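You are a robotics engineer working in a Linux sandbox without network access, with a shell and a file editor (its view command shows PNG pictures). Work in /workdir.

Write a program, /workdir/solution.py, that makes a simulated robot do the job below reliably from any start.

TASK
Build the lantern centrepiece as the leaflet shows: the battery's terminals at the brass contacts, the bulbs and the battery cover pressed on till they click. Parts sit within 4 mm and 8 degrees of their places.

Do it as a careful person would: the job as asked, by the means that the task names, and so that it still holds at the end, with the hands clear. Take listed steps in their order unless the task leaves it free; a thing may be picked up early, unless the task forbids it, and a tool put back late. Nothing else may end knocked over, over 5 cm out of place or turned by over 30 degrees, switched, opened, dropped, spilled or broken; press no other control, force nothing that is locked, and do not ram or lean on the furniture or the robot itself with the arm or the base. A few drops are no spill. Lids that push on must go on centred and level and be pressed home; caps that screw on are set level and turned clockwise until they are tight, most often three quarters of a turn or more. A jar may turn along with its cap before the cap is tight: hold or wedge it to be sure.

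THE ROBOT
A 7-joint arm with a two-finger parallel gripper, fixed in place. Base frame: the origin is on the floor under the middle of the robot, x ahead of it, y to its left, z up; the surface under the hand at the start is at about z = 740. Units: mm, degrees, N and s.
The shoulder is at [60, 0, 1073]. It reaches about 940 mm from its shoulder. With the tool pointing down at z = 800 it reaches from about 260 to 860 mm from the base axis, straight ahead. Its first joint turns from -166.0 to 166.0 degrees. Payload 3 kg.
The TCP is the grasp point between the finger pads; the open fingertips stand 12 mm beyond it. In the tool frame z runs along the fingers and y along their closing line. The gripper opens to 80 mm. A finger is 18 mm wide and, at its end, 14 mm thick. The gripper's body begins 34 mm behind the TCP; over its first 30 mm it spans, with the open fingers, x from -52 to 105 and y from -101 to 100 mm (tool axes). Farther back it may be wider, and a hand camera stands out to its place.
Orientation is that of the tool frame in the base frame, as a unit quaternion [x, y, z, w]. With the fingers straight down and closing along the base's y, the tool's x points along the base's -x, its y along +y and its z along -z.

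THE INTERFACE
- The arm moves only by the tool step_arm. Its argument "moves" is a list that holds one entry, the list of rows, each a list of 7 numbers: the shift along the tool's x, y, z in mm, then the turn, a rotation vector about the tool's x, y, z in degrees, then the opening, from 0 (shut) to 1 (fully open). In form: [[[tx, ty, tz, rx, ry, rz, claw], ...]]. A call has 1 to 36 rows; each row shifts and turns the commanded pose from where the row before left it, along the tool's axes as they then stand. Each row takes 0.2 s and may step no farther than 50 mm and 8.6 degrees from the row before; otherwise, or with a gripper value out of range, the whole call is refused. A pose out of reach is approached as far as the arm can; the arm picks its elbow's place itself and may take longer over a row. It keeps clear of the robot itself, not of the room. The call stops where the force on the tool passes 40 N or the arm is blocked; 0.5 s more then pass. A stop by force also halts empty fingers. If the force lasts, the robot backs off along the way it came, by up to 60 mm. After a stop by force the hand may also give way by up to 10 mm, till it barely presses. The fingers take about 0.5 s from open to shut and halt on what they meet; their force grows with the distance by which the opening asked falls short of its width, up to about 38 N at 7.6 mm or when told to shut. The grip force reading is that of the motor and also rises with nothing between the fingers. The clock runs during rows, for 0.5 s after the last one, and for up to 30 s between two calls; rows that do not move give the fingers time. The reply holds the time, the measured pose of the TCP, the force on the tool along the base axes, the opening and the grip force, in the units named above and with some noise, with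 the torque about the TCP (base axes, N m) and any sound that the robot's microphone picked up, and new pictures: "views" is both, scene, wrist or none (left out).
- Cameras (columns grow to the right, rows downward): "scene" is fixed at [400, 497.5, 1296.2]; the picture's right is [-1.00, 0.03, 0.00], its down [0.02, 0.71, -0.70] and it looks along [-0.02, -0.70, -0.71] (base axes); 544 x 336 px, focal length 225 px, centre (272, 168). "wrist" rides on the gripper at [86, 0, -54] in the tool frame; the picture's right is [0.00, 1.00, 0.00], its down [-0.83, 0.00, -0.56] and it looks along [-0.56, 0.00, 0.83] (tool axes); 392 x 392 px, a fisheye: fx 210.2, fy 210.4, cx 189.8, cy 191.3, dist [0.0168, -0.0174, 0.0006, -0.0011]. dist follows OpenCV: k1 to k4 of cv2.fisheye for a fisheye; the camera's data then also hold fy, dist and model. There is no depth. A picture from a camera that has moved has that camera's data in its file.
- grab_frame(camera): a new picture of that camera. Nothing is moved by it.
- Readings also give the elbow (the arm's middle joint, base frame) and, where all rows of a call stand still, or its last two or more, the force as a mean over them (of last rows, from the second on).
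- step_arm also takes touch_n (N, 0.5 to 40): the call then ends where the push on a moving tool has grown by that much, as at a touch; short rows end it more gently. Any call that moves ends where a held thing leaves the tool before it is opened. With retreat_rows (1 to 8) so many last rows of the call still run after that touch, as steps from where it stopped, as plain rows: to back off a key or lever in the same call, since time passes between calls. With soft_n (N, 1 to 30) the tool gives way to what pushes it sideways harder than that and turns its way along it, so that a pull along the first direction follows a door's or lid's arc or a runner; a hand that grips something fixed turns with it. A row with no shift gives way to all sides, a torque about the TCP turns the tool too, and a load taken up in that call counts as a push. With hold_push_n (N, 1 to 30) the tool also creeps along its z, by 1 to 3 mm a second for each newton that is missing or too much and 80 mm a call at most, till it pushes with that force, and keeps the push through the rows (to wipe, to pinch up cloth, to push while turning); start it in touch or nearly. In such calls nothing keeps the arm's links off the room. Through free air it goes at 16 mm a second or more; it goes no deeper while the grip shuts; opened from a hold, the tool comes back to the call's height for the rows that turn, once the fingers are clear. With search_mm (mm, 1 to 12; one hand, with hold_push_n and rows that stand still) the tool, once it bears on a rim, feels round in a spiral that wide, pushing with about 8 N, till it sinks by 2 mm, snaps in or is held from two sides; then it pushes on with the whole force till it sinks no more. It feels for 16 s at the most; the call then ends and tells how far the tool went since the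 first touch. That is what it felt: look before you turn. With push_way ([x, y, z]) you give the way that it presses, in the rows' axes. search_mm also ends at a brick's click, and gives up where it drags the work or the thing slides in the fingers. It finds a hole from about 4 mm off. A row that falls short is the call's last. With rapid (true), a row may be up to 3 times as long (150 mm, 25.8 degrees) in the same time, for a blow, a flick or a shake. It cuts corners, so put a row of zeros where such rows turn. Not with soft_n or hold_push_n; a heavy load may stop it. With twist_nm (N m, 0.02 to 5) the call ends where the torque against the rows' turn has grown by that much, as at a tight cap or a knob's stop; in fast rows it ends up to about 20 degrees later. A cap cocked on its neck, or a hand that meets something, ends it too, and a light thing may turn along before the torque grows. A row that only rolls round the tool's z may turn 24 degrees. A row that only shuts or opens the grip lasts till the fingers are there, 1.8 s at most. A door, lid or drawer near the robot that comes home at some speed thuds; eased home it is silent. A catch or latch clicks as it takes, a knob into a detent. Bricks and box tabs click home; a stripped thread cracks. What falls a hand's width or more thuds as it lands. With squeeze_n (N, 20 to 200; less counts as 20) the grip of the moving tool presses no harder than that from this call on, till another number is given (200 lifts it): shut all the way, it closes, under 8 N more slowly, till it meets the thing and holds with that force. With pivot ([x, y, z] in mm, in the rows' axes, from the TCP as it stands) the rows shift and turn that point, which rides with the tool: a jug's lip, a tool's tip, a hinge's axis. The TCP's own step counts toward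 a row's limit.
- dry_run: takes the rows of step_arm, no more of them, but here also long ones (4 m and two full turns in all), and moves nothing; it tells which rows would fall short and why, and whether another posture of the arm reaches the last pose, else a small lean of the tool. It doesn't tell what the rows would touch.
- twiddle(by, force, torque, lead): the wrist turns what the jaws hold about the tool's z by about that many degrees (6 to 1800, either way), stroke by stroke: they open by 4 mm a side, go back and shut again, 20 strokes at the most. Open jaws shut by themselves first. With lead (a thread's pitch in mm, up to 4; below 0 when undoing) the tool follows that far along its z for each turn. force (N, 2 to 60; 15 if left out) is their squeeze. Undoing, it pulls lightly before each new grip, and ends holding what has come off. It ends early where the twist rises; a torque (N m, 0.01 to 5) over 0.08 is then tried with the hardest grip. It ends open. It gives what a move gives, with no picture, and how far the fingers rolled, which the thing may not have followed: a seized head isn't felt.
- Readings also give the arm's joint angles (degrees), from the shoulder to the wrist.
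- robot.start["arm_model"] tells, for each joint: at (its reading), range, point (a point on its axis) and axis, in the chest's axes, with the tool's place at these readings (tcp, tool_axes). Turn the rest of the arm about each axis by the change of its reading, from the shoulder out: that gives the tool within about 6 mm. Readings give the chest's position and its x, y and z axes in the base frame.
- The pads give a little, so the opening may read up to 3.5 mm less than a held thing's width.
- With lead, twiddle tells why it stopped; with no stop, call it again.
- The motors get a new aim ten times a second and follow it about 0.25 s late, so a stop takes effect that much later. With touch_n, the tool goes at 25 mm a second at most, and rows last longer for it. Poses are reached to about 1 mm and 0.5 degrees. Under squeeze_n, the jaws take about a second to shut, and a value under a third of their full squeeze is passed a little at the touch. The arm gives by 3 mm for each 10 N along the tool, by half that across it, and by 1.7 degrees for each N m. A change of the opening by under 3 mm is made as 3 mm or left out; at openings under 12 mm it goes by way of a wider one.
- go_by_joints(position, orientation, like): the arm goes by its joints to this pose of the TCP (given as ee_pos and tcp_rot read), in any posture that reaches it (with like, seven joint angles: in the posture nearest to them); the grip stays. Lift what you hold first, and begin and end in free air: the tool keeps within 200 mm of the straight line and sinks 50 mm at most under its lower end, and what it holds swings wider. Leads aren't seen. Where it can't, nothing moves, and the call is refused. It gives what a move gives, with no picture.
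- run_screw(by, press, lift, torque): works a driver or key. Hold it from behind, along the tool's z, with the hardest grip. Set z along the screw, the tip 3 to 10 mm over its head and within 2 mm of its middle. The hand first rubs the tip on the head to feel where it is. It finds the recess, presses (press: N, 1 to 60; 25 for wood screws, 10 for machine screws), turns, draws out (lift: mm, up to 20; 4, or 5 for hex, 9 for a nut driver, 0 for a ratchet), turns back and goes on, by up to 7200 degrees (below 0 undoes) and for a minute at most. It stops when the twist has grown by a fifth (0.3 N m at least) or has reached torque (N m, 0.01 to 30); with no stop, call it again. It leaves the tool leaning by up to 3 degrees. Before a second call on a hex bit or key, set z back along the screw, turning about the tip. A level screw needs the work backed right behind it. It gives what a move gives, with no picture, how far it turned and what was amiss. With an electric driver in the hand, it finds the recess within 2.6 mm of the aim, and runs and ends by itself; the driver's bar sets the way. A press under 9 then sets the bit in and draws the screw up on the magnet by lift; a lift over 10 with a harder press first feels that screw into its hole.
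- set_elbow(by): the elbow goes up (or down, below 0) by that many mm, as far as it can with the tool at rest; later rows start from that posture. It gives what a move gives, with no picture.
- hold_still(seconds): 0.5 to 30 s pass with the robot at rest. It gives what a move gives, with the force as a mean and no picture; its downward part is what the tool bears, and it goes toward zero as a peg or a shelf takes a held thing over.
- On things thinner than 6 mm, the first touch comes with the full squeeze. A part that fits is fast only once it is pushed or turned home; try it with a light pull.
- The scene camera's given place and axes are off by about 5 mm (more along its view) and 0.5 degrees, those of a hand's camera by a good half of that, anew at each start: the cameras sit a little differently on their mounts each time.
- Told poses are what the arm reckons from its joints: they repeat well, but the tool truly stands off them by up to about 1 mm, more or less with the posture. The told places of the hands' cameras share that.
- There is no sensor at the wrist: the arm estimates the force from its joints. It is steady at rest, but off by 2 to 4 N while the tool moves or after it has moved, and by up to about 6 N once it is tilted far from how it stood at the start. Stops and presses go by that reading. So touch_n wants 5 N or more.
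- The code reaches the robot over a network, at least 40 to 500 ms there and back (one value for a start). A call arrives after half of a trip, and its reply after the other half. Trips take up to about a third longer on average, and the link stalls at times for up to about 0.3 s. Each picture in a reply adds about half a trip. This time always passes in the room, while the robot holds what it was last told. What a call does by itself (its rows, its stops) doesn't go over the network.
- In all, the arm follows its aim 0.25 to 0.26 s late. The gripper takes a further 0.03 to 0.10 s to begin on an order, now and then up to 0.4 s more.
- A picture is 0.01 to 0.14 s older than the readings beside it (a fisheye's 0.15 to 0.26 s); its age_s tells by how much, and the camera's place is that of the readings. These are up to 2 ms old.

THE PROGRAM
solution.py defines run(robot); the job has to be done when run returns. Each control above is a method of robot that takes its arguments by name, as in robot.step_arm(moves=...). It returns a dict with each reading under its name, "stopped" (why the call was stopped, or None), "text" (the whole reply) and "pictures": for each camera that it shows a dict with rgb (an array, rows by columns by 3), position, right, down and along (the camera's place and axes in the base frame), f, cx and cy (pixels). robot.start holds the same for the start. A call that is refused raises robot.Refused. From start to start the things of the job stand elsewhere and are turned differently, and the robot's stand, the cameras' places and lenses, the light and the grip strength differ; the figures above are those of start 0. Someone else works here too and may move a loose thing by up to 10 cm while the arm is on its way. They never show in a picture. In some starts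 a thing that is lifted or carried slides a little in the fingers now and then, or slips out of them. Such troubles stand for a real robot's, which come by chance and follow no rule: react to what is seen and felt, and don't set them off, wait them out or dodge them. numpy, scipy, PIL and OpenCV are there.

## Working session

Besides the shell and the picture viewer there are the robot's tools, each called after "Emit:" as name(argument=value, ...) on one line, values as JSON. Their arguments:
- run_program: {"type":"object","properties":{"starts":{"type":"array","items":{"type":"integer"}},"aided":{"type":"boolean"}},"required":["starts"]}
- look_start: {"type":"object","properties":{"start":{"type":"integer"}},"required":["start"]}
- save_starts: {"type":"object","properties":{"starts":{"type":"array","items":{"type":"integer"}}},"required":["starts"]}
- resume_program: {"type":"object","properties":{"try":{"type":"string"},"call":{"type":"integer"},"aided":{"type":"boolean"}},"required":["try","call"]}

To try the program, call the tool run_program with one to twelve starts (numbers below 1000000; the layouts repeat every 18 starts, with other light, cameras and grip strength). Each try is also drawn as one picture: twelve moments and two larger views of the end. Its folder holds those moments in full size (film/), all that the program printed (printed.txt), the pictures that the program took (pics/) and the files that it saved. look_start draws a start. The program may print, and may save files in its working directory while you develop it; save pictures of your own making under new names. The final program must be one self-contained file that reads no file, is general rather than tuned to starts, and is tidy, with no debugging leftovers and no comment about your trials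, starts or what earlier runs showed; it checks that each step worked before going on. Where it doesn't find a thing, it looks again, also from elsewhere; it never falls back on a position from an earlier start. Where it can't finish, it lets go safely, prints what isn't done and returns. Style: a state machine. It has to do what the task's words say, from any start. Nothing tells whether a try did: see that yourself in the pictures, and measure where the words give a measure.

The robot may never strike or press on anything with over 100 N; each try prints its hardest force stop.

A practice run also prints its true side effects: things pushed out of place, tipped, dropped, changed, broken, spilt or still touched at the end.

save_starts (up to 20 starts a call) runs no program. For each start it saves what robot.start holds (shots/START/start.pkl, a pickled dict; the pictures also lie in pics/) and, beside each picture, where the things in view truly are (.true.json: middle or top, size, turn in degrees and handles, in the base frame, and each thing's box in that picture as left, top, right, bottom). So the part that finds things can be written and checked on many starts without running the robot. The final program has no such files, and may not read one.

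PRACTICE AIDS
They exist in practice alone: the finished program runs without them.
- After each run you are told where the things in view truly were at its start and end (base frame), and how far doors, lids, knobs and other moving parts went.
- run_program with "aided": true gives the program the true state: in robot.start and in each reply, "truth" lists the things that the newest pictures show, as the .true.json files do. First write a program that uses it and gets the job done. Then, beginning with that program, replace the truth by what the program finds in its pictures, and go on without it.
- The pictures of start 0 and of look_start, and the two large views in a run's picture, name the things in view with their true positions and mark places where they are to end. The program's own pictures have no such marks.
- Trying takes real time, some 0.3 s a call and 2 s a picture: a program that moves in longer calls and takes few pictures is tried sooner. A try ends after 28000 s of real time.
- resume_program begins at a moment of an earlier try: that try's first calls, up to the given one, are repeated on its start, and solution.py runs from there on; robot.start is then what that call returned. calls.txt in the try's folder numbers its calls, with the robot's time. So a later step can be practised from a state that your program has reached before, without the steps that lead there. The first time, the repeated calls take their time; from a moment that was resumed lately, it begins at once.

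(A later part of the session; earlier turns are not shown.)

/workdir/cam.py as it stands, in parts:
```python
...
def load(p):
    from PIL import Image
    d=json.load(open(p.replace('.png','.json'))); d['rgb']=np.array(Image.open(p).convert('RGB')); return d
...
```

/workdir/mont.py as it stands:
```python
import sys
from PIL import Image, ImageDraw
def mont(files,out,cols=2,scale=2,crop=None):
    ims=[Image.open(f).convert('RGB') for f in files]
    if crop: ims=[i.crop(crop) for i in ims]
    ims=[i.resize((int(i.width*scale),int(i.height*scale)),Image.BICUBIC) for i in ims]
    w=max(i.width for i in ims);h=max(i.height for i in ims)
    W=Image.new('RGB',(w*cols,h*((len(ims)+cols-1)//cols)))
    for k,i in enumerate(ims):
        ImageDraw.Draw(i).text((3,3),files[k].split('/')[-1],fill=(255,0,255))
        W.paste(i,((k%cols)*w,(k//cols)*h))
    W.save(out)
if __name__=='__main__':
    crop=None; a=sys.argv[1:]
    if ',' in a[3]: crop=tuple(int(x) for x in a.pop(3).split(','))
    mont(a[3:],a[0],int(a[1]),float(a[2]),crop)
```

```bash
cd /workdir; sed 's/ F \[.*gap/ gap/' runs/004_start0/printed.txt | cut -c1-200 | head -75; ls runs/004_start0/pics/*.png
```

```text
go [ 400    0 1100] -> [ 3.9960e+02 -1.0000e-01  1.1009e+03] err [-0.4 -0.1  0.9] ang 0.23 gap 80.0 0.1 None t 2.5 [-30.7, -44.0, 26.2, 149.8, 18.6, 72.0, -17.1]
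go [ 400  290 1010] -> [ 399.6  291.4 1011. ] err [-0.4  1.4  1. ] ang 0.26 gap 80.0 0.1 None t 5.0 [-22.9, -26.5, 61.6, 140.9, 28.1, 56.1, 19.3]
go [ 400  290 1010] -> [ 400.6  289.2 1010.1] err [ 0.6 -0.8  0.1] ang 0.52 gap 80.0 0.0 None t 8.8 [-5.1, -18.0, 44.7, 142.3, 16.5, 51.7, -62.6]
go [ 400  290 1010] -> [ 400.2  289.5 1009.1] err [ 0.2 -0.5 -0.9] ang 0.44 gap 80.0 0.0 None t 15.1 [102.4, -25.6, -60.3, 141.5, -27.7, 55.0, -208.4]
go [ 400  250 1050] -> [ 399.6  275.7 1023.9] err [ -0.4  25.7 -26.1] ang 57.90 gap 80.0 0.0 None t 17.6 [137.1, -98.9, -64.8, 135.5, -77.8, 113.5, -208.9]
go [ 400  290 1100] -> [ 399.8  275.3 1024.7] err [ -0.2 -14.7 -75.3] ang 71.96 gap 80.0 0.1 None t 18.7 [137.1, -98.7, -64.7, 135.4, -77.6, 113.6, -208.9]
go [ 400  290 1100] -> [ 398.   276.5 1025.7] err [ -2.  -13.5 -74.3] ang 150.21 gap 80.0 0.0 None t 20.3 [137.2, -98.4, -64.6, 135.7, -77.8, 113.5, -208.5]
go [ 400  290 1100] -> [ 399.8  289.2 1100.2] err [-0.2 -0.8  0.2] ang 0.33 gap 80.0 0.1 None t 23.1 [112.3, -98.6, -70.5, 148.6, -70.6, 62.9, -189.8]
go [ 500    0 1050] -> [ 414.3  247.8 1092.4] err [-85.7 247.8  42.4] ang 84.35 gap 80.0 0.2 None t 24.9 [109.1, -98.6, -68.6, 145.4, -62.4, 71.9, -208.8]
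go [ 414.3  247.8 1092.4] -> [ 414.3  247.8 1092.5] err [0.  0.  0.1] ang 0.20 gap 80.0 0.0 None t 26.0 [109.2, -98.5, -68.6, 145.4, -62.4, 71.9, -208.6]
go [607.6 -84.5 918. ] -> [ 414.3  247.8 1092.5] err [-193.3  332.3  174.5] ang 103.84 gap 80.0 0.0 None t 27.0 [109.2, -98.5, -68.6, 145.4, -62.4, 71.9, -208.7]
go [607.6 -84.5 918. ] -> [ 414.8  247.7 1092.4] err [-192.8  332.2  174.4] ang 103.71 gap 80.0 0.0 None t 28.1 [109.4, -98.1, -68.4, 145.1, -62.2, 72.3, -208.6]
go [ 414.8  247.7 1092.4] -> [ 414.9  247.8 1092.4] err [0.1 0.1 0. ] ang 0.00 gap 80.0 0.0 None t 29.8 [109.3, -98.1, -68.4, 145.1, -62.3, 72.3, -208.6]
go [ 552. -107.  900.] -> [ 415.   247.7 1091.5] err [-137.   354.7  191.5] ang 100.25 gap 80.0 0.1 None t 30.9 [109.3, -98.2, -68.5, 145.2, -62.4, 72.2, -208.6]
go [ 552. -107.  848.] -> [ 414.5  246.6 1091.5] err [-137.5  353.6  243.5] ang 100.25 gap 80.0 0.1 None t 32.0 [109.1, -98.2, -68.5, 145.3, -62.3, 72.3, -208.7]
go [ 414.5  246.6 1091.5] -> [ 414.5  246.7 1091.5] err [0.  0.1 0. ] ang 0.00 gap 80.0 0.1 None t 33.6 [109.1, -98.2, -68.5, 145.3, -62.3, 72.3, -208.7]
go [537.  -69.9 900. ] -> [538.3 -69.5 901. ] err [1.3 0.4 1. ] ang 0.21 gap 80.0 0.1 None t 38.9 [87.9, -47.6, -96.1, 135.7, -60.6, 57.4, -79.7]
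go [537.  -69.9 898. ] -> [537.4 -70.7 898.1] err [ 0.4 -0.8  0.1] ang 0.58 gap 80.0 0.0 None t 40.1 [88.1, -47.3, -96.5, 135.9, -61.2, 57.0, -79.0]
go [537.4 -70.7 900. ] -> [537.2 -70.2 899.8] err [-0.2  0.5 -0.2] ang 0.26 gap 80.0 0.0 None t 41.8 [87.9, -47.3, -96.2, 135.9, -60.9, 57.2, -79.2]
go [ 555.7 -116.3  900. ] -> [ 556.5 -116.3  900.1] err [ 0.8 -0.   0.1] ang 0.26 gap 80.0 0.1 None t 43.5 [93.1, -34.2, -101.4, 136.9, -80.2, 54.0, -64.8]
go [ 555.7 -116.3  838. ] -> [ 554.9 -116.3  837.8] err [-0.8 -0.  -0.2] ang 0.26 gap 80.0 0.1 None t 44.9 [102.5, -40.1, -113.2, 135.4, -90.1, 53.4, -57.8]
go [ 554.9 -116.3  900. ] -> [ 555.1 -116.1  899.9] err [ 0.2  0.2 -0.1] ang 0.11 gap 80.0 0.1 None t 46.8 [93.0, -33.8, -101.5, 137.2, -79.9, 53.6, -64.8]
go [ 567.  -144.1  900. ] -> [ 563.5 -136.8  900.3] err [-3.5  7.3  0.3] ang 50.53 gap 80.0 0.0 None t 51.2 [79.8, -79.2, -90.6, 133.0, -88.5, 73.2, -209.0]
go [ 567.  -144.1  898. ] -> [ 563.7 -137.2  900.7] err [-3.3  6.9  2.7] ang 50.67 gap 80.0 0.1 None t 52.3 [79.9, -79.0, -90.6, 133.0, -88.5, 73.2, -208.8]
go [ 563.7 -137.2  900.7] -> [ 563.7 -137.2  900.7] err [0. 0. 0.] ang 0.00 gap 80.0 0.0 None t 53.9 [79.9, -79.1, -90.6, 133.0, -88.5, 73.2, -208.8]
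go [548.3 -97.7 900. ] -> [ 563.7 -137.2  900.7] err [ 15.4 -39.5   0.7] ang 55.99 gap 80.0 0.2 None t 55.0 [79.9, -79.1, -90.6, 133.0, -88.5, 73.2, -208.8]
go [548.3 -97.7 838. ] -> [ 563.7 -137.1  900.7] err [ 15.4 -39.4  62.7] ang 55.99 gap 80.0 0.1 None t 56.1 [79.9, -79.1, -90.6, 133.0, -88.5, 73.2, -208.8]
go [ 563.7 -137.1  900.7] -> [ 563.7 -137.1  900.7] err [0. 0. 0.] ang 0.00 gap 80.0 0.0 None t 57.7 [79.9, -79.1, -90.6, 133.0, -88.5, 73.2, -208.8]
go [ 532.  -141.6  900. ] -> [ 531.9 -141.7  900.1] err [-0.1 -0.1  0.1] ang 0.28 gap 80.0 0.1 None t 59.0 [80.0, -77.2, -89.0, 132.0, -79.8, 82.0, -208.4]
go [ 532.  -141.6  898. ] -> [ 532.1 -141.7  897.3] err [ 0.1 -0.1 -0.7] ang 0.43 gap 80.0 0.0 None t 60.1 [80.1, -77.2, -89.4, 132.0, -80.0, 81.9, -208.9]
go [ 532.1 -141.7  900. ] -> [ 532.  -141.6  900.4] err [-0.1  0.1  0.4] ang 0.23 gap 80.0 0.0 None t 61.7 [80.0, -77.1, -89.0, 132.0, -79.7, 82.0, -209.0]
go [ 663.3  -62.  1028. ] -> [ 532.8 -141.7  901. ] err [-130.5  -79.7 -127. ] ang 140.56 gap 80.0 0.3 None t 62.9 [81.3, -91.7, -84.7, 131.3, -87.8, 95.4, -208.8]
go [ 663.3  -62.  1028. ] -> [ 533.5 -140.4  901.3] err [-129.8  -78.4 -126.7] ang 140.66 gap 80.0 0.2 None t 64.0 [82.2, -98.5, -82.6, 131.3, -91.7, 101.4, -208.6]
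go [ 533.5 -140.4  901.3] -> [ 533.6 -140.3  901.3] err [0.1 0.1 0. ] ang 0.10 gap 80.0 0.0 None t 65.6 [82.3, -98.4, -82.6, 131.3, -91.6, 101.4, -208.6]
go [598.4 -88.3 900. ] -> [ 533.6 -140.3  901.3] err [-64.8 -52.    1.3] ang 140.56 gap 80.0 0.2 None t 66.7 [82.3, -98.4, -82.6, 131.3, -91.6, 101.4, -208.6]
go [598.4 -88.3 808. ] -> [ 533.6 -140.3  901.3] err [-64.8 -52.   93.3] ang 140.56 gap 80.0 0.0 None t 67.8 [82.3, -98.4, -82.6, 131.3, -91.6, 101.4, -208.6]
go [ 500 -100  950] -> [ 533.6 -140.4  901.3] err [ 33.6 -40.4 -48.7] ang 118.56 gap 80.0 0.0 None t 69.4 [82.3, -98.4, -82.6, 131.3, -91.6, 101.4, -208.6]
go [420 480 950] -> [ 532.  -129.1  902.3] err [ 112.  -609.1  -47.7] ang 117.07 gap 80.0 0.0 None t 70.5 [82.8, -98.1, -82.6, 132.1, -91.2, 101.2, -208.6]
go [400 560 850] -> [417.3 467.5 855.4] err [ 17.3 -92.5   5.4] ang 19.95 gap 0.0 29.6 None t 75.8 [163.6, -94.8, -88.7, 112.6, -93.8, 93.1, -13.9]
go [400 560 800] -> [418.  468.1 855.3] err [ 18.  -91.9  55.3] ang 19.54 gap 0.0 29.1 None t 77.6 [163.7, -95.0, -88.7, 112.4, -94.0, 93.1, -13.5]
go [400 560 735] -> [416.6 469.1 851.7] err [ 16.6 -90.9 116.7] ang 18.97 gap 0.0 29.5 None t 80.0 [164.0, -98.7, -87.2, 112.5, -96.8, 96.0, -13.1]
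TOUCH 0 [416.6 469.1 851.7] [-0.5, -1.2, 2.4] [0.27, 0.08, -0.07] None
go [400 560 860] -> [416.8 468.9 851.9] err [ 16.8 -91.1  -8.1] ang 18.40 gap 0.0 29.6 None t 81.0 [163.5, -92.2, -90.7, 112.7, -92.2, 89.9, -12.2]
go [400 560 850] -> [399.8 559.5 850.1] err [-0.2 -0.5  0.1] ang 0.43 gap 0.0 29.4 None t 82.9 [163.7, -98.5, -96.2, 113.0, -104.6, 58.3, 8.7]
go [400 560 800] -> [399.8 558.2 824.6] err [-0.2 -1.8 24.6] ang 0.25 gap 0.0 29.3 None t 84.2 [163.7, -98.7, -99.4, 112.2, -106.2, 54.8, 8.8]
go [400 560 735] -> [399.6 555.9 810.1] err [-0.4 -4.1 75.1] ang 0.16 gap 0.0 29.2 None t 86.1 [163.5, -99.3, -100.9, 111.9, -107.2, 53.6, 8.7]
TOUCH -30 [399.6 555.9 810.1] [0.0, -1.0, 0.5] [0.23, 0.0, 0.18] None
go [400 560 860] -> [400.3 559.9 859.5] err [ 0.3 -0.1 -0.5] ang 0.25 gap 0.0 29.9 None t 87.3 [163.7, -96.0, -96.6, 113.3, -102.7, 56.5, 9.2]
go [400 560 850] -> [399.7 559.7 851. ] err [-0.3 -0.3  1. ] ang 0.16 gap 0.0 29.5 None t 88.6 [161.6, -93.9, -102.7, 114.5, -106.2, 40.7, 11.1]
go [400 560 800] -> [400.1 560.7 799.1] err [ 0.1  0.7 -0.9] ang 0.16 gap 0.0 29.8 None t 89.9 [163.8, -95.5, -108.1, 110.7, -109.4, 35.7, 11.4]
go [400 560 735] -> [400.  559.4 774. ] err [ 0.  -0.6 39. ] ang 0.35 gap 0.0 30.0 None t 92.3 [163.8, -98.4, -109.7, 109.1, -112.1, 34.5, 10.8]
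TOUCH -40 [400.  559.4 774. ] [1.0, -0.3, 0.9] [0.17, 0.09, 0.15] None
go [400 560 860] -> [399.9 559.7 859.1] err [-0.1 -0.3 -0.9] ang 0.15 gap 0.0 28.6 None t 93.8 [163.4, -85.9, -105.8, 114.4, -101.5, 34.6, 13.1]
go [400 560 850] -> [400.2 559.9 851. ] err [ 0.2 -0.1  1. ] ang 0.19 gap 0.0 29.4 None t 95.1 [162.9, -88.2, -110.1, 113.0, -110.0, 21.6, 16.8]
go [400 560 800] -> [399.6 560.5 799.4] err [-0.4  0.5 -0.6] ang 0.19 gap 0.0 29.6 None t 96.4 [163.8, -94.9, -112.8, 109.1, -115.2, 21.0, 15.4]
go [400 560 735] -> [399.5 560.5 780.9] err [-0.5  0.5 45.9] ang 0.19 gap 0.0 29.5 stopped in row 7: the force on the tool changed by as much as was asked; the commanded pose now lies on the row's lin
TOUCH -50 [399.5 560.5 780.9] [-0.1, -1.5, -0.3] [0.32, -0.05, -0.01] stopped in row 7: the force on the tool changed by as much as was asked; the commanded pose now lies on the row's line, as far alo
go [400 560 860] -> [400.6 558.9 860.6] err [ 0.6 -1.1  0.6] ang 0.31 gap 0.0 29.4 None t 100.0 [162.6, -86.8, -109.8, 113.5, -109.0, 21.0, 17.2]
go [400 560 850] -> [399.8 560.4 849.8] err [-0.2  0.4 -0.2] ang 0.39 gap 0.0 29.7 None t 101.2 [162.6, -92.6, -112.0, 109.7, -122.6, 11.4, 24.4]
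go [400 560 800] -> [400.  560.2 800.2] err [0.  0.2 0.2] ang 0.40 gap 0.0 29.7 None t 102.5 [163.9, -98.1, -115.1, 105.0, -125.4, 8.8, 21.7]
go [400 560 735] -> [399.8 560.1 799.7] err [-0.2  0.1 64.7] ang 0.26 gap 0.0 29.5 stopped in row 3: the force on the tool changed by as much as was asked; the commanded pose now lies on the row's lin
TOUCH -60 [399.8 560.1 799.7] [0.0, 0.2, 1.0] [-0.04, -0.08, 0.14] stopped in row 3: the force on the tool changed by as much as was asked; the commanded pose now lies on the row's line, as far along 
go [400 560 860] -> [399.9 559.8 860.1] err [-0.1 -0.2  0.1] ang 0.12 gap 0.0 29.6 None t 105.2 [163.2, -89.5, -112.5, 110.0, -120.9, 9.7, 25.3]
go [400 520 850] -> [400.5 539.1 855. ] err [ 0.5 19.1  5. ] ang 40.95 gap 0.0 29.3 None t 107.3 [163.7, -98.7, -92.5, 113.7, -101.6, 70.3, 7.9]
go [400 520 800] -> [400.6 538.  855. ] err [ 0.6 18.  55. ] ang 40.95 gap 0.0 29.6 None t 108.3 [163.6, -98.6, -92.6, 113.8, -101.7, 70.2, 8.0]
go [400 520 735] -> [401.2 531.6 849.3] err [  1.2  11.6 114.3] ang 38.81 gap 0.0 29.2 None t 110.2 [163.6, -98.5, -92.5, 113.8, -101.4, 72.5, 8.6]
TOUCH 20 [401.2 531.6 849.3] [-1.7, 0.7, 1.6] [0.0, -0.05, -0.1] None
go [400 520 860] -> [401.4 531.  849.8] err [  1.4  11.  -10.2] ang 38.32 gap 0.0 29.3 None t 111.3 [163.7, -98.3, -92.5, 113.7, -101.1, 73.0, 8.7]
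go [400 520 850] -> [401.3 529.6 849.4] err [ 1.3  9.6 -0.6] ang 48.32 gap 0.0 29.8 None t 112.4 [163.5, -98.3, -92.5, 113.9, -101.1, 73.0, 8.7]
go [400 520 840] -> [401.9 528.7 849.9] err [1.9 8.7 9.9] ang 47.82 gap 0.0 30.0 None t 113.5 [163.6, -98.8, -92.1, 113.8, -101.2, 74.1, 8.5]
go [400 520 735] -> [402.5 527.8 849.3] err [  2.5   7.8 114.3] ang 47.26 gap 0.0 29.5 None t 114.6 [163.7, -98.5, -92.1, 113.7, -101.1, 74.4, 9.0]
TOUCH 30 [402.5 527.8 849.3] [-0.7, -0.8, 0.6] [0.26, -0.01, 0.0] None
go [400 520 860] -> [402.3 527.8 848.9] err [  2.3   7.8 -11.1] ang 47.26 gap 0.0 29.2 None t 115.7 [163.7, -98.5, -92.1, 113.8, -101.1, 74.4, 9.0]
go [400 520 850] -> [402.3 527.8 848.9] err [ 2.3  7.8 -1.1] ang 62.26 gap 0.0 29.7 None t 116.8 [163.7, -98.5, -92.1, 113.8, -101.1, 74.4, 9.0]
go [400 520 840] -> [402.3 527.8 848.9] err [2.3 7.8 8.9] ang 62.26 gap 0.0 29.1 None t 117.8 [163.7, -98.5, -92.1, 113.8, -101.1, 74.4, 9.0]
runs/004_start0/pics/000_scene.png
runs/004_start0/pics/000_wrist.png
runs/004_start0/pics/003_scene.png
runs/004_start0/pics/005_scene.png
runs/004_start0/pics/008_scene.png
runs/004_start0/pics/011_scene.png
runs/004_start0/pics/013_scene.png
runs/004_start0/pics/015_scene.png
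runs/004_start0/pics/020_wrist.png
runs/004_start0/pics/025_wrist.png
runs/004_start0/pics/031_wrist.png
runs/004_start0/pics/036_wrist.png
runs/004_start0/pics/041_wrist.png
runs/004_start0/pics/045_wrist.png
runs/004_start0/pics/050_wrist.png
runs/004_start0/pics/055_wrist.png
runs/004_start0/pics/060_wrist.png
```

```bash
cd /workdir; P=runs/004_start0/pics; python3 mont.py v/m.png 2 2 100,60,450,336 $P/003_scene.png $P/005_scene.png $P/008_scene.png $P/015_scene.png
```

```text
(no output)
```

View /workdir/v/m.png

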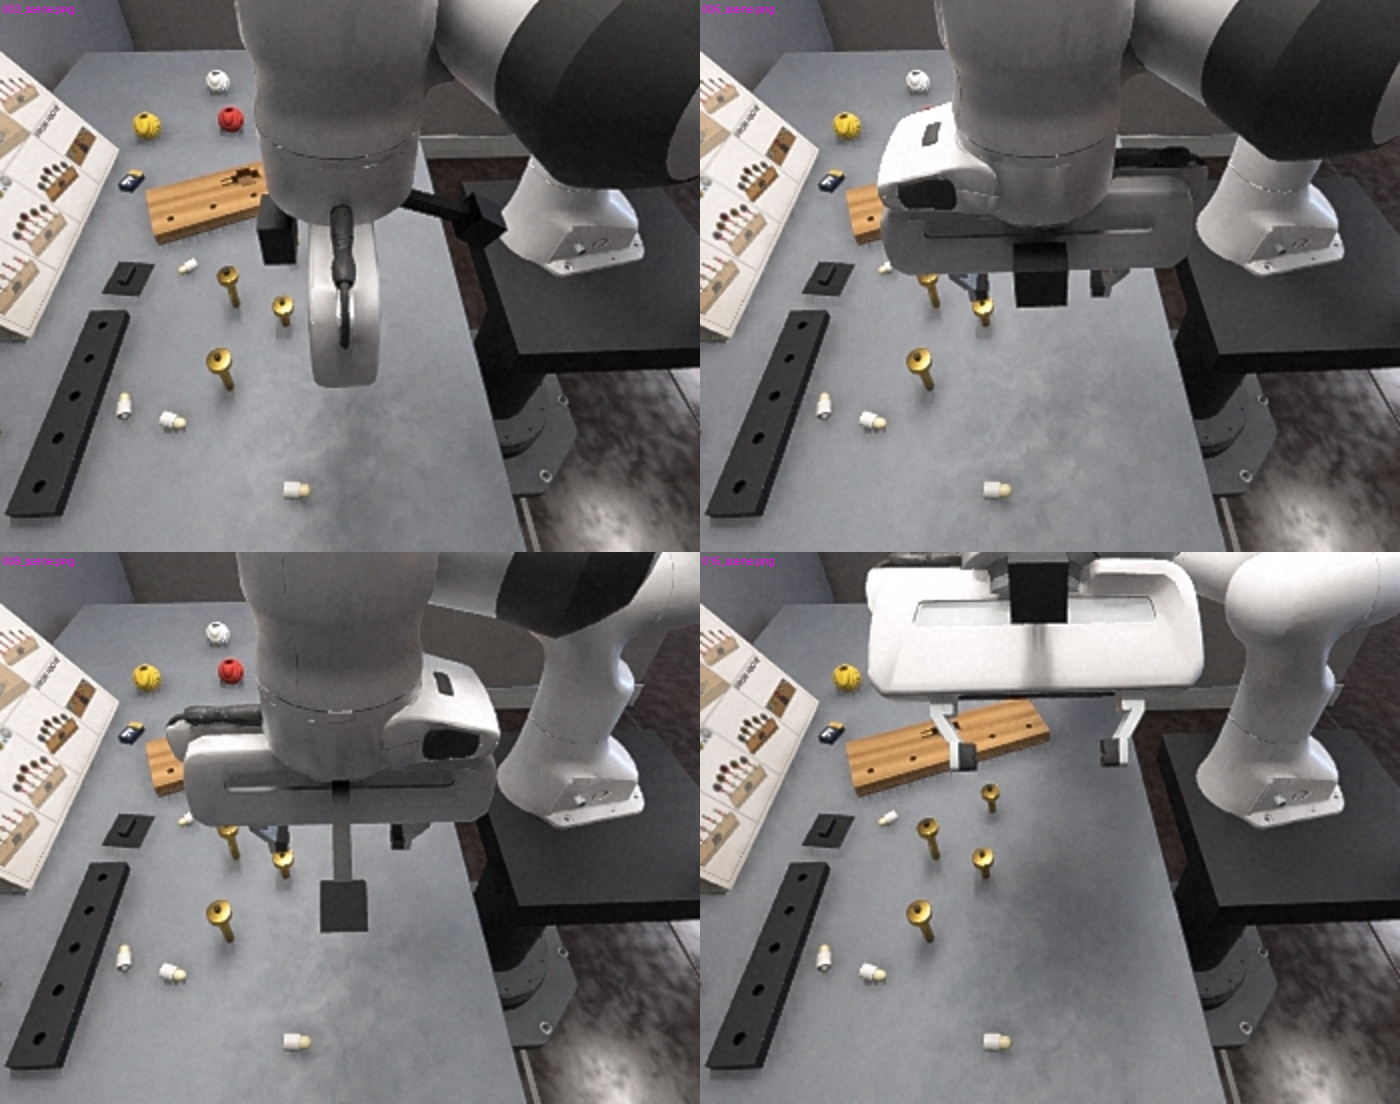

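```bash
cd /workdir; cat > exlib.py <<'E'
import numpy as np, json, time
from scipy.spatial.transform import Rotation as Rot
np.set_printoptions(suppress=True,precision=2,linewidth=200)
DOWN=np.diag([-1.,1,-1])
def Rz(a): return Rot.from_euler('z',a,degrees=True).as_matrix()
def Ry(a): return Rot.from_euler('y',a,degrees=True).as_matrix()
def Rx(a): return Rot.from_euler('x',a,degrees=True).as_matrix()
def hand(yaw,tilt=0): return Rz(yaw)@Ry(tilt)@DOWN
class Kin:
    def __init__(s,start):
        m=start['arm_model']; A=np.array(start['chest axes']).T; o=np.array(start['chest position'])
        s.at=np.array(m['at']); s.lo,s.hi=np.array(m['range']).T
        s.pt=np.array(m['point'])@A.T+o; ax=np.array(m['axis'])@A.T; s.ax=ax/np.linalg.norm(ax,axis=1,keepdims=True)
        s.tcp=A@m['tcp']+o; s.R=Rot.from_matrix(A@np.array(m['tool_axes']).T).as_matrix()
        s.K=np.array([np.cross(np.eye(3),a) for a in s.ax]); s.K2=s.K@s.K
    def fk(s,q):
        d=np.radians(q-s.at); n=len(q); R=np.tile(np.eye(3),(n,1,1)); t=np.zeros((n,3)); P=[];A=[]
        for j in range(7):
            P.append(R@s.pt[j]+t); A.append(R@s.ax[j])
            R=R@(np.eye(3)+np.sin(d[:,j,None,None])*s.K[j]+(1-np.cos(d[:,j,None,None]))*s.K2[j]); t=P[-1]-R@s.pt[j]
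        return R@s.tcp+t,R@s.R,np.stack(P,1),np.stack(A,1)
    def ik(s,p,R,q=None,it=60):
        p=np.atleast_2d(p).astype(float); R=R.reshape(-1,3,3); n=len(p)
        if q is None:
            az=np.degrees(np.arctan2(p[:,1],p[:,0]-60)); yaw=np.degrees(np.arctan2(-R[:,0,1],R[:,1,1]))
            q=np.tile([0,25,0,115,0,40,0.],(n,1)); q[:,0]=az; q[:,6]=(az-yaw+225)%360-225
        q=np.array(q,float).reshape(n,7)
        for i in range(it):
            x,Rq,P,A=s.fk(q)
            e=np.concatenate([(p-x)/300,Rot.from_matrix(R@Rq.transpose(0,2,1)).as_rotvec()],1)
            J=np.concatenate([np.cross(A,x[:,None]-P)/300,A],2).transpose(0,2,1)
            g=np.zeros_like(q); g[:,2]=-0.15*q[:,2]
            g+=np.maximum(s.lo+20-q,0)*.5-np.maximum(q-s.hi+20,0)*.5
            g=np.radians(g)*(i<it-10)
            e=e-(J@g[...,None])[...,0]
            d=g+(J.transpose(0,2,1)@np.linalg.solve(J@J.transpose(0,2,1)+1e-3*np.eye(6),e[...,None]))[...,0]
            d*=np.minimum(1,.3/np.maximum(np.abs(d).max(1),1e-9))[:,None]
            q=np.clip(q+np.degrees(d),s.lo+3,s.hi-3)
        x,Rq,P,A=s.fk(q)
        return q,np.linalg.norm(p-x,axis=1)+300*Rot.from_matrix(R@Rq.transpose(0,2,1)).magnitude()
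class Arm:
    def __init__(s,robot):
        s.r=robot; s.upd(robot.start); s.claw=1.0; s.k=Kin(robot.start); s.verbose=False
    def upd(s,o):
        s.o=o; s.p=np.array(o['ee_pos'],float); s.R=Rot.from_quat(o['tcp_rot']).as_matrix(); return o
    def rows(s,p,R,claw,step=40,ang=8):
        rv=Rot.from_matrix(s.R.T@R).as_rotvec(degrees=True); d=np.asarray(p,float)-s.p
        n=max(1,int(np.ceil(max(np.linalg.norm(d)/step,np.linalg.norm(rv)/ang))))
        out=[]
        for i in range(n):
            Ri=s.R@Rot.from_rotvec(rv*i/n,degrees=True).as_matrix()
            out.append([*(Ri.T@d/n),*(rv/n),claw])
        return [[float(x) for x in r] for r in out]
    def rep(s,tag,p,R,force=False):
        o=s.o; ang=np.degrees(Rot.from_matrix(s.R.T@R).magnitude())
        if force or s.verbose or o['stopped'] or np.linalg.norm(s.p-p)>4 or ang>2:
            print(tag,s.p,'err',s.p-p,'ang %.1f'%ang,'F',o['wrist_force'],'gap',o['finger_gap'],o['grip_force'],str(o['stopped'])[:50],'t',o['time_s'],s.extra())
    def extra(s):
        return [l for l in s.o['text'].split('\n') if l.split(':')[0] not in ('time_s','ee_pos','tcp_rot','wrist_force','torque','finger_gap','grip_force','joint angles','elbow','chest position','chest axes','joints allow a turn about the tool\'s z of') and not l.startswith('stopped in')]
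    def go(s,p,R=None,claw=None,step=40,ang=8,views='none',still=0,show=False,**k):
        if R is None: R=s.R
        if claw is not None: s.claw=claw
        rows=s.rows(p,R,s.claw,step,ang)+[[0.]*6+[s.claw]]*still
        for i in range(0,len(rows),36):
            o=s.upd(s.r.step_arm(moves=[rows[i:i+36]],views=views if i+36>=len(rows) else 'none',**k))
            if o['stopped']: break
        s.rep('go',p,R,show)
        return o
    def jump(s,p,R):
        q,e=s.k.ik(p,R)
        if e[0]>2: print('IK fails',p,e,q)
        s.upd(s.r.go_by_joints(position=[float(x) for x in p],orientation=Rot.from_matrix(R).as_quat().tolist(),like=q[0].tolist()))
        if s.verbose: print('like',q[0],'got',s.o['joint angles'])
        s.rep('jump',p,R)
    def via(s,p,R,z=930):
        if s.p[2]<z-3: s.go([s.p[0],s.p[1],z])
        s.jump([p[0],p[1],max(p[2],z)],R)
        if p[2]<z: s.go(p,R)
    def snap(s,cam='wrist'):
        return s.r.grab_frame(camera=cam)['pictures'][cam]
    def grip(s,claw,n=3,**k):
        s.claw=claw
        s.upd(s.r.step_arm(moves=[[[0.]*6+[claw]]*n],views='none',**k)); s.rep('grip',s.p,s.R,True)
E
cat > ex2.py <<'E'
def run(robot):
    a=Arm(robot); a.verbose=True
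    C=np.array([552,-107,768.])
    for yaw,tilt,d,h in [(22,0,60,150),(22,20,0,80),(112,0,40,130),(112,25,-10,70),(-68,0,40,130),(-68,25,-10,70),(202,0,40,130),(202,30,-10,70),(22,0,120,260),(22,35,0,40)]:
        R=hand(yaw,tilt)
        p=C+Rz(yaw)@[d,0,0]+[0,0,h]
        a.via(p,R); a.snap(); a.verbose=False
    # stem
    for yaw,tilt,d,h in [(0,0,0,30),(0,-30,-10,20),(0,35,0,30)]:
        a.via(np.array([540,247,823.])+Rz(yaw)@[d,0,0]+[0,0,h],hand(yaw,tilt)); a.snap()
    for yaw,tilt,d,h in [(0,-30,-10,20),(0,35,0,25)]:
        a.via(np.array([491,-442,787.])+Rz(yaw)@[d,0,0]+[0,0,h],hand(yaw,tilt)); a.snap()
    for yaw,tilt,d,h in [(0,-25,-30,25),(180,-25,-30,25),(90,20,0,25)]:
        a.via(np.array([450,366,756.])+Rz(yaw)@[d,0,0]+[0,0,h],hand(yaw,tilt)); a.snap()
    for yaw,tilt,d,h in [(-7,-25,-25,35),(83,-20,-25,45),(-7,30,0,30)]:
        a.via(np.array([716,74,756.])+Rz(yaw)@[d,0,0]+[0,0,h],hand(yaw,tilt)); a.snap()
    P=[420,520]
    for tilt in (0,-20,-30,-40,30,45,55,65,75):
        R=hand(-130 if tilt>0 else 50,tilt)
        a.via([P[0],P[1],815 if abs(tilt)>50 else 790],R); a.grip(0.5 if tilt else 0,1)
        o=a.go([P[0],P[1],738],R,step=3,touch_n=7)
        print('TOUCH',tilt,a.p,o['wrist_force'],o['torque'])
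E
cat exlib.py ex2.py > solution.py; python3 -c "
import pickle
exec(open('exlib.py').read())
d=pickle.load(open('shots/0/start.pkl','rb')); k=Kin(d)
print(k.fk(np.array([[-17.1, 27.1, 42.9, 127.9, -32.0, 35.6, 49.4]]))[:2])
C=np.array([552,-107,930.])
for yaw,tilt in [(22,0),(112,25),(-68,25),(202,30),(202,0),(22,35),(-130,60)]: print(k.ik(C,hand(yaw,tilt)))
"
```

```text
(array([[540.53, 248.11, 850.14]]), array([[[-1.,  0.,  0.],
        [ 0.,  1.,  0.],
        [-0.,  0., -1.]]]))
(array([[-12.27,   4.66,   0.  , 135.92,   0.  ,  39.43, -34.27]]), array([0.]))
(array([[ -9.7 ,   2.48,  -0.36, 141.68, -45.73,  29.99, -83.03]]), array([0.]))
(array([[-18.38,  12.35,   0.17, 123.25,  21.23,  62.82,  36.93]]), array([0.]))
(array([[ -32.35,    1.7 ,   22.65,  145.13,   63.75,   16.21, -206.  ]]), array([342.51]))
(array([[ -25.52,    4.8 ,   13.21,  135.89,   -1.74,   39.45, -206.  ]]), array([36.79]))
(array([[ -6.21,  20.69,  -0.11, 110.82, -15.98,  80.51, -21.13]]), array([0.]))
(array([[-27.72,   8.2 ,   0.65, 139.44,  82.92,  58.19,  37.85]]), array([0.]))
```

```bash
cd /workdir; sed -i 's/(202,0,40,130),(202,30,-10,70)/(170,0,40,130),(170,25,-10,70)/; s/(180,-25,-30,25)/(170,-25,-30,25)/' ex2.py; cat exlib.py ex2.py > solution.py
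```

```text
(no output)
```

Emit:
run_program(starts=[0])

```text
start 0: the program crashed; ended at 226 s after 124 calls; force stops 0; side effects: none; picture: runs/005_start0/film.png
truly, at the start (base frame, mm): oak centrepiece foot middle [552.0, -107.0, 754.0], turned 22.0 degrees; short stem middle [471.0, 43.0, 769.0], turned 165.0 degrees; small white lantern middle [668.0, -479.0, 763.0], turned 95.0 degrees; medium stem middle [548.0, 126.0, 781.0], turned 84.0 degrees; small yellow lantern middle [527.0, -299.0, 763.0], turned 146.0 degrees; long stem middle [806.0, 295.0, 794.0], turned -37.0 degrees; small red lantern middle [615.0, -321.0, 763.0], turned 90.0 degrees; medium stem middle [540.0, 247.0, 781.0], turned -90.0 degrees; small yellow lantern middle [786.0, -304.0, 763.0], turned 155.0 degrees; short stem middle [475.0, 159.0, 769.0], turned -131.0 degrees; small white lantern middle [491.0, -442.0, 763.0], turned -42.0 degrees; block battery middle [775.0, -148.0, 748.0], turned -107.0 degrees; lantern bulb middle [631.0, 60.0, 748.0], turned 38.0 degrees; lantern bulb middle [598.0, 290.0, 748.0], turned 164.0 degrees; lantern bulb middle [450.0, 366.0, 748.0], turned 177.0 degrees; lantern bulb middle [663.0, 267.0, 748.0], turned -72.0 degrees
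truly, at the end (base frame, mm): oak centrepiece foot middle [552.0, -107.0, 754.0], turned 22.0 degrees; short stem middle [471.0, 43.0, 769.0], turned 165.0 degrees; small white lantern middle [668.0, -479.0, 763.0], turned 95.0 degrees; medium stem middle [548.0, 126.0, 781.0], turned 84.0 degrees; small yellow lantern middle [527.0, -299.0, 763.0], turned 146.0 degrees; long stem middle [806.0, 295.0, 794.0], turned -37.0 degrees; small red lantern middle [615.0, -321.0, 763.0], turned 90.0 degrees; medium stem middle [540.0, 247.0, 781.0], turned -90.0 degrees; small yellow lantern middle [786.0, -304.0, 763.0], turned 155.0 degrees; short stem middle [475.0, 159.0, 769.0], turned -131.0 degrees; small white lantern middle [491.0, -442.0, 763.0], turned -42.0 degrees; block battery middle [775.0, -148.0, 748.0], turned -107.0 degrees; lantern bulb middle [631.0, 60.0, 748.0], turned 38.0 degrees; lantern bulb middle [598.0, 290.0, 748.0], turned 164.0 degrees; lantern bulb middle [663.0, 267.0, 748.0], turned -72.0 degrees; lantern bulb middle [799.0, 356.0, 748.0], turned 64.0 degrees
shoulder); short by 5.0 mm and 0.0 degrees)']
TOUCH 45 [420.6 520.3 810.1] [-0.5, -0.5, -0.3] [0.01, -0.06, 0.02]
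IK fails [420, 520, 930] [63.71] [[  64.88   27.05   -6.84  135.34    8.95  -30.   -179.57]]
grip [419.7 519.7 815.2] err [0. 0. 0.] ang 0.0 F [-1.0, -0.5, -0.9] gap 40.0 0.1 None t 210.3 ['mean force: [-1.06, -0.53, -0.75]']
go [420.2 520.2 755.9] err [ 0.2  0.2 17.9] ang 0.3 F [-1.2, -1.1, 2.7] gap 40.0 0.0 stopped in row 23: the force on the tool changed b t 215.7 []
TOUCH 55 [420.2 520.2 755.9] [-1.2, -1.1, 2.7] [-0.21, 0.03, -0.02]
IK fails [420, 520, 930] [205.52] [[  70.5    31.54  -12.9   137.4     7.03  -30.   -174.18]]
go [420.6 520.4 876.7] err [ 0.6  0.4 61.7] ang 0.1 F [-0.2, 0.6, 0.5] gap 40.0 0.2 None t 220.5 ['out of reach, approached as far as the arm can: row 2 (row 2: joint 5 at its end (1 is at the shoulder); short by 23.0 mm and 0.0 degrees)']
grip [420.1 520.1 876.3] err [0. 0. 0.] ang 0.0 F [-0.8, 0.2, -0.1] gap 40.0 0.1 None t 221.5 ['mean force: [-0.8, 0.25, -0.01]']
go [419.5 520.7 871.6] err [ -0.5   0.7 133.6] ang 0.5 F [-1.7, -2.1, 0.2] gap 40.0 0.0 None t 224.1 ['out of reach, approached as far as the arm can: row 2 (row 2: joint 5 at its end (1 is at the shoulder); short by 3.0 mm and 0.0 degrees)']
TOUCH 65 [419.5 520.7 871.6] [-1.7, -2.1, 0.2] [-0.04, -0.06, 0.1]
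IK fails [420, 520, 930] [346.5] [[  80.16   36.55  -22.23  140.65    8.16  -30.   -167.28]]
Traceback (most recent call last):
  File "solution.py", line 103, in run
    a.via([P[0],P[1],815 if abs(tilt)>50 else 790],R); a.grip(0.5 if tilt else 0,1)
    ~~~~~^^^^^^^^^^^^^^^^^^^^^^^^^^^^^^^^^^^^^^^^^^^^
  File "solution.py", line 77, in via
    s.jump([p[0],p[1],max(p[2],z)],R)
    ~~~~~~^^^^^^^^^^^^^^^^^^^^^^^^^^^
  File "solution.py", line 72, in jump
    s.upd(s.r.go_by_joints(position=[float(x) for x in p],orientation=Rot.from_matrix(R).as_quat().tolist(),like=q[0].tolist()))
          ~~~~~~~~~~~~~~~~^^^^^^^^^^^^^^^^^^^^^^^^^^^^^^^^^^^^^^^^^^^^^^^^^^^^^^^^^^^^^^^^^^^^^^^^^^^^^^^^^^^^^^^^^^^^^^^^^^^^^
Refused: it found no way there; nothing moved
```

```bash
cd /workdir; grep -E "TOUCH|like|jump|IK" runs/005_start0/printed.txt | cut -c1-220; head -12 runs/005_start0/calls.txt | tr '\n' ';'; P=runs/005_start0/pics; ls $P/*wrist.png | wc -l;  python3 mont.py v/m.png 4 1 $(ls $P/*wrist.png | tail -n +2 | head -10);  python3 mont.py v/m2.png 4 2 96,130,296,330 $(ls $P/*wrist.png | tail -n +12)
```

```text
like [ -8.77  11.98   0.   125.63   0.    42.39 -30.78] got [-9.2, 12.0, 0.4, 125.8, -0.5, 42.2, -30.3]
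jump [607.5 -84.4 929.8] err [-0.13  0.12 -0.2 ] ang 0.4 F [-1.7, -0.6, 1.4] gap 80.0 0.1 None t 2.2 []
TOUCH 0 [420.1 520.1 752.1] [-1.5, -2.0, 3.0] [0.3, -0.12, -0.06]
TOUCH -20 [420.3 520.1 754.3] [-0.3, 0.4, 1.3] [-0.01, -0.04, 0.06]
TOUCH -30 [419.8 520.1 754.9] [-3.2, -3.4, 5.8] [-0.06, -0.13, -0.09]
TOUCH -40 [420.1 520.1 763.1] [0.1, 0.3, 0.6] [-0.05, 0.16, -0.06]
TOUCH 30 [419.9 519.5 754.9] [-1.6, 0.4, 1.5] [-0.1, -0.05, -0.05]
TOUCH 45 [420.6 520.3 810.1] [-0.5, -0.5, -0.3] [0.01, -0.06, 0.02]
IK fails [420, 520, 930] [63.71] [[  64.88   27.05   -6.84  135.34    8.95  -30.   -179.57]]
TOUCH 55 [420.2 520.2 755.9] [-1.2, -1.1, 2.7] [-0.21, 0.03, -0.02]
IK fails [420, 520, 930] [205.52] [[  70.5    31.54  -12.9   137.4     7.03  -30.   -174.18]]
TOUCH 65 [419.5 520.7 871.6] [-1.7, -2.1, 0.2] [-0.04, -0.06, 0.1]
IK fails [420, 520, 930] [346.5] [[  80.16   36.55  -22.23  140.65    8.16  -30.   -167.28]]
    s.jump([p[0],p[1],max(p[2],z)],R)
  File "solution.py", line 72, in jump
    s.upd(s.r.go_by_joints(position=[float(x) for x in p],orientation=Rot.from_matrix(R).as_quat().tolist(),like=q[0].tolist()))
1 2.2 s go_by_joints;2 3.2 s step_arm;3 3.6 s grab_frame;4 4.8 s step_arm;5 6.4 s go_by_joints;6 7.9 s step_arm;7 8.3 s grab_frame;8 9.9 s step_arm;9 13.2 s go_by_joints;10 14.3 s step_arm;11 14.7 s grab_frame;12 15.9 s step_arm;22
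```

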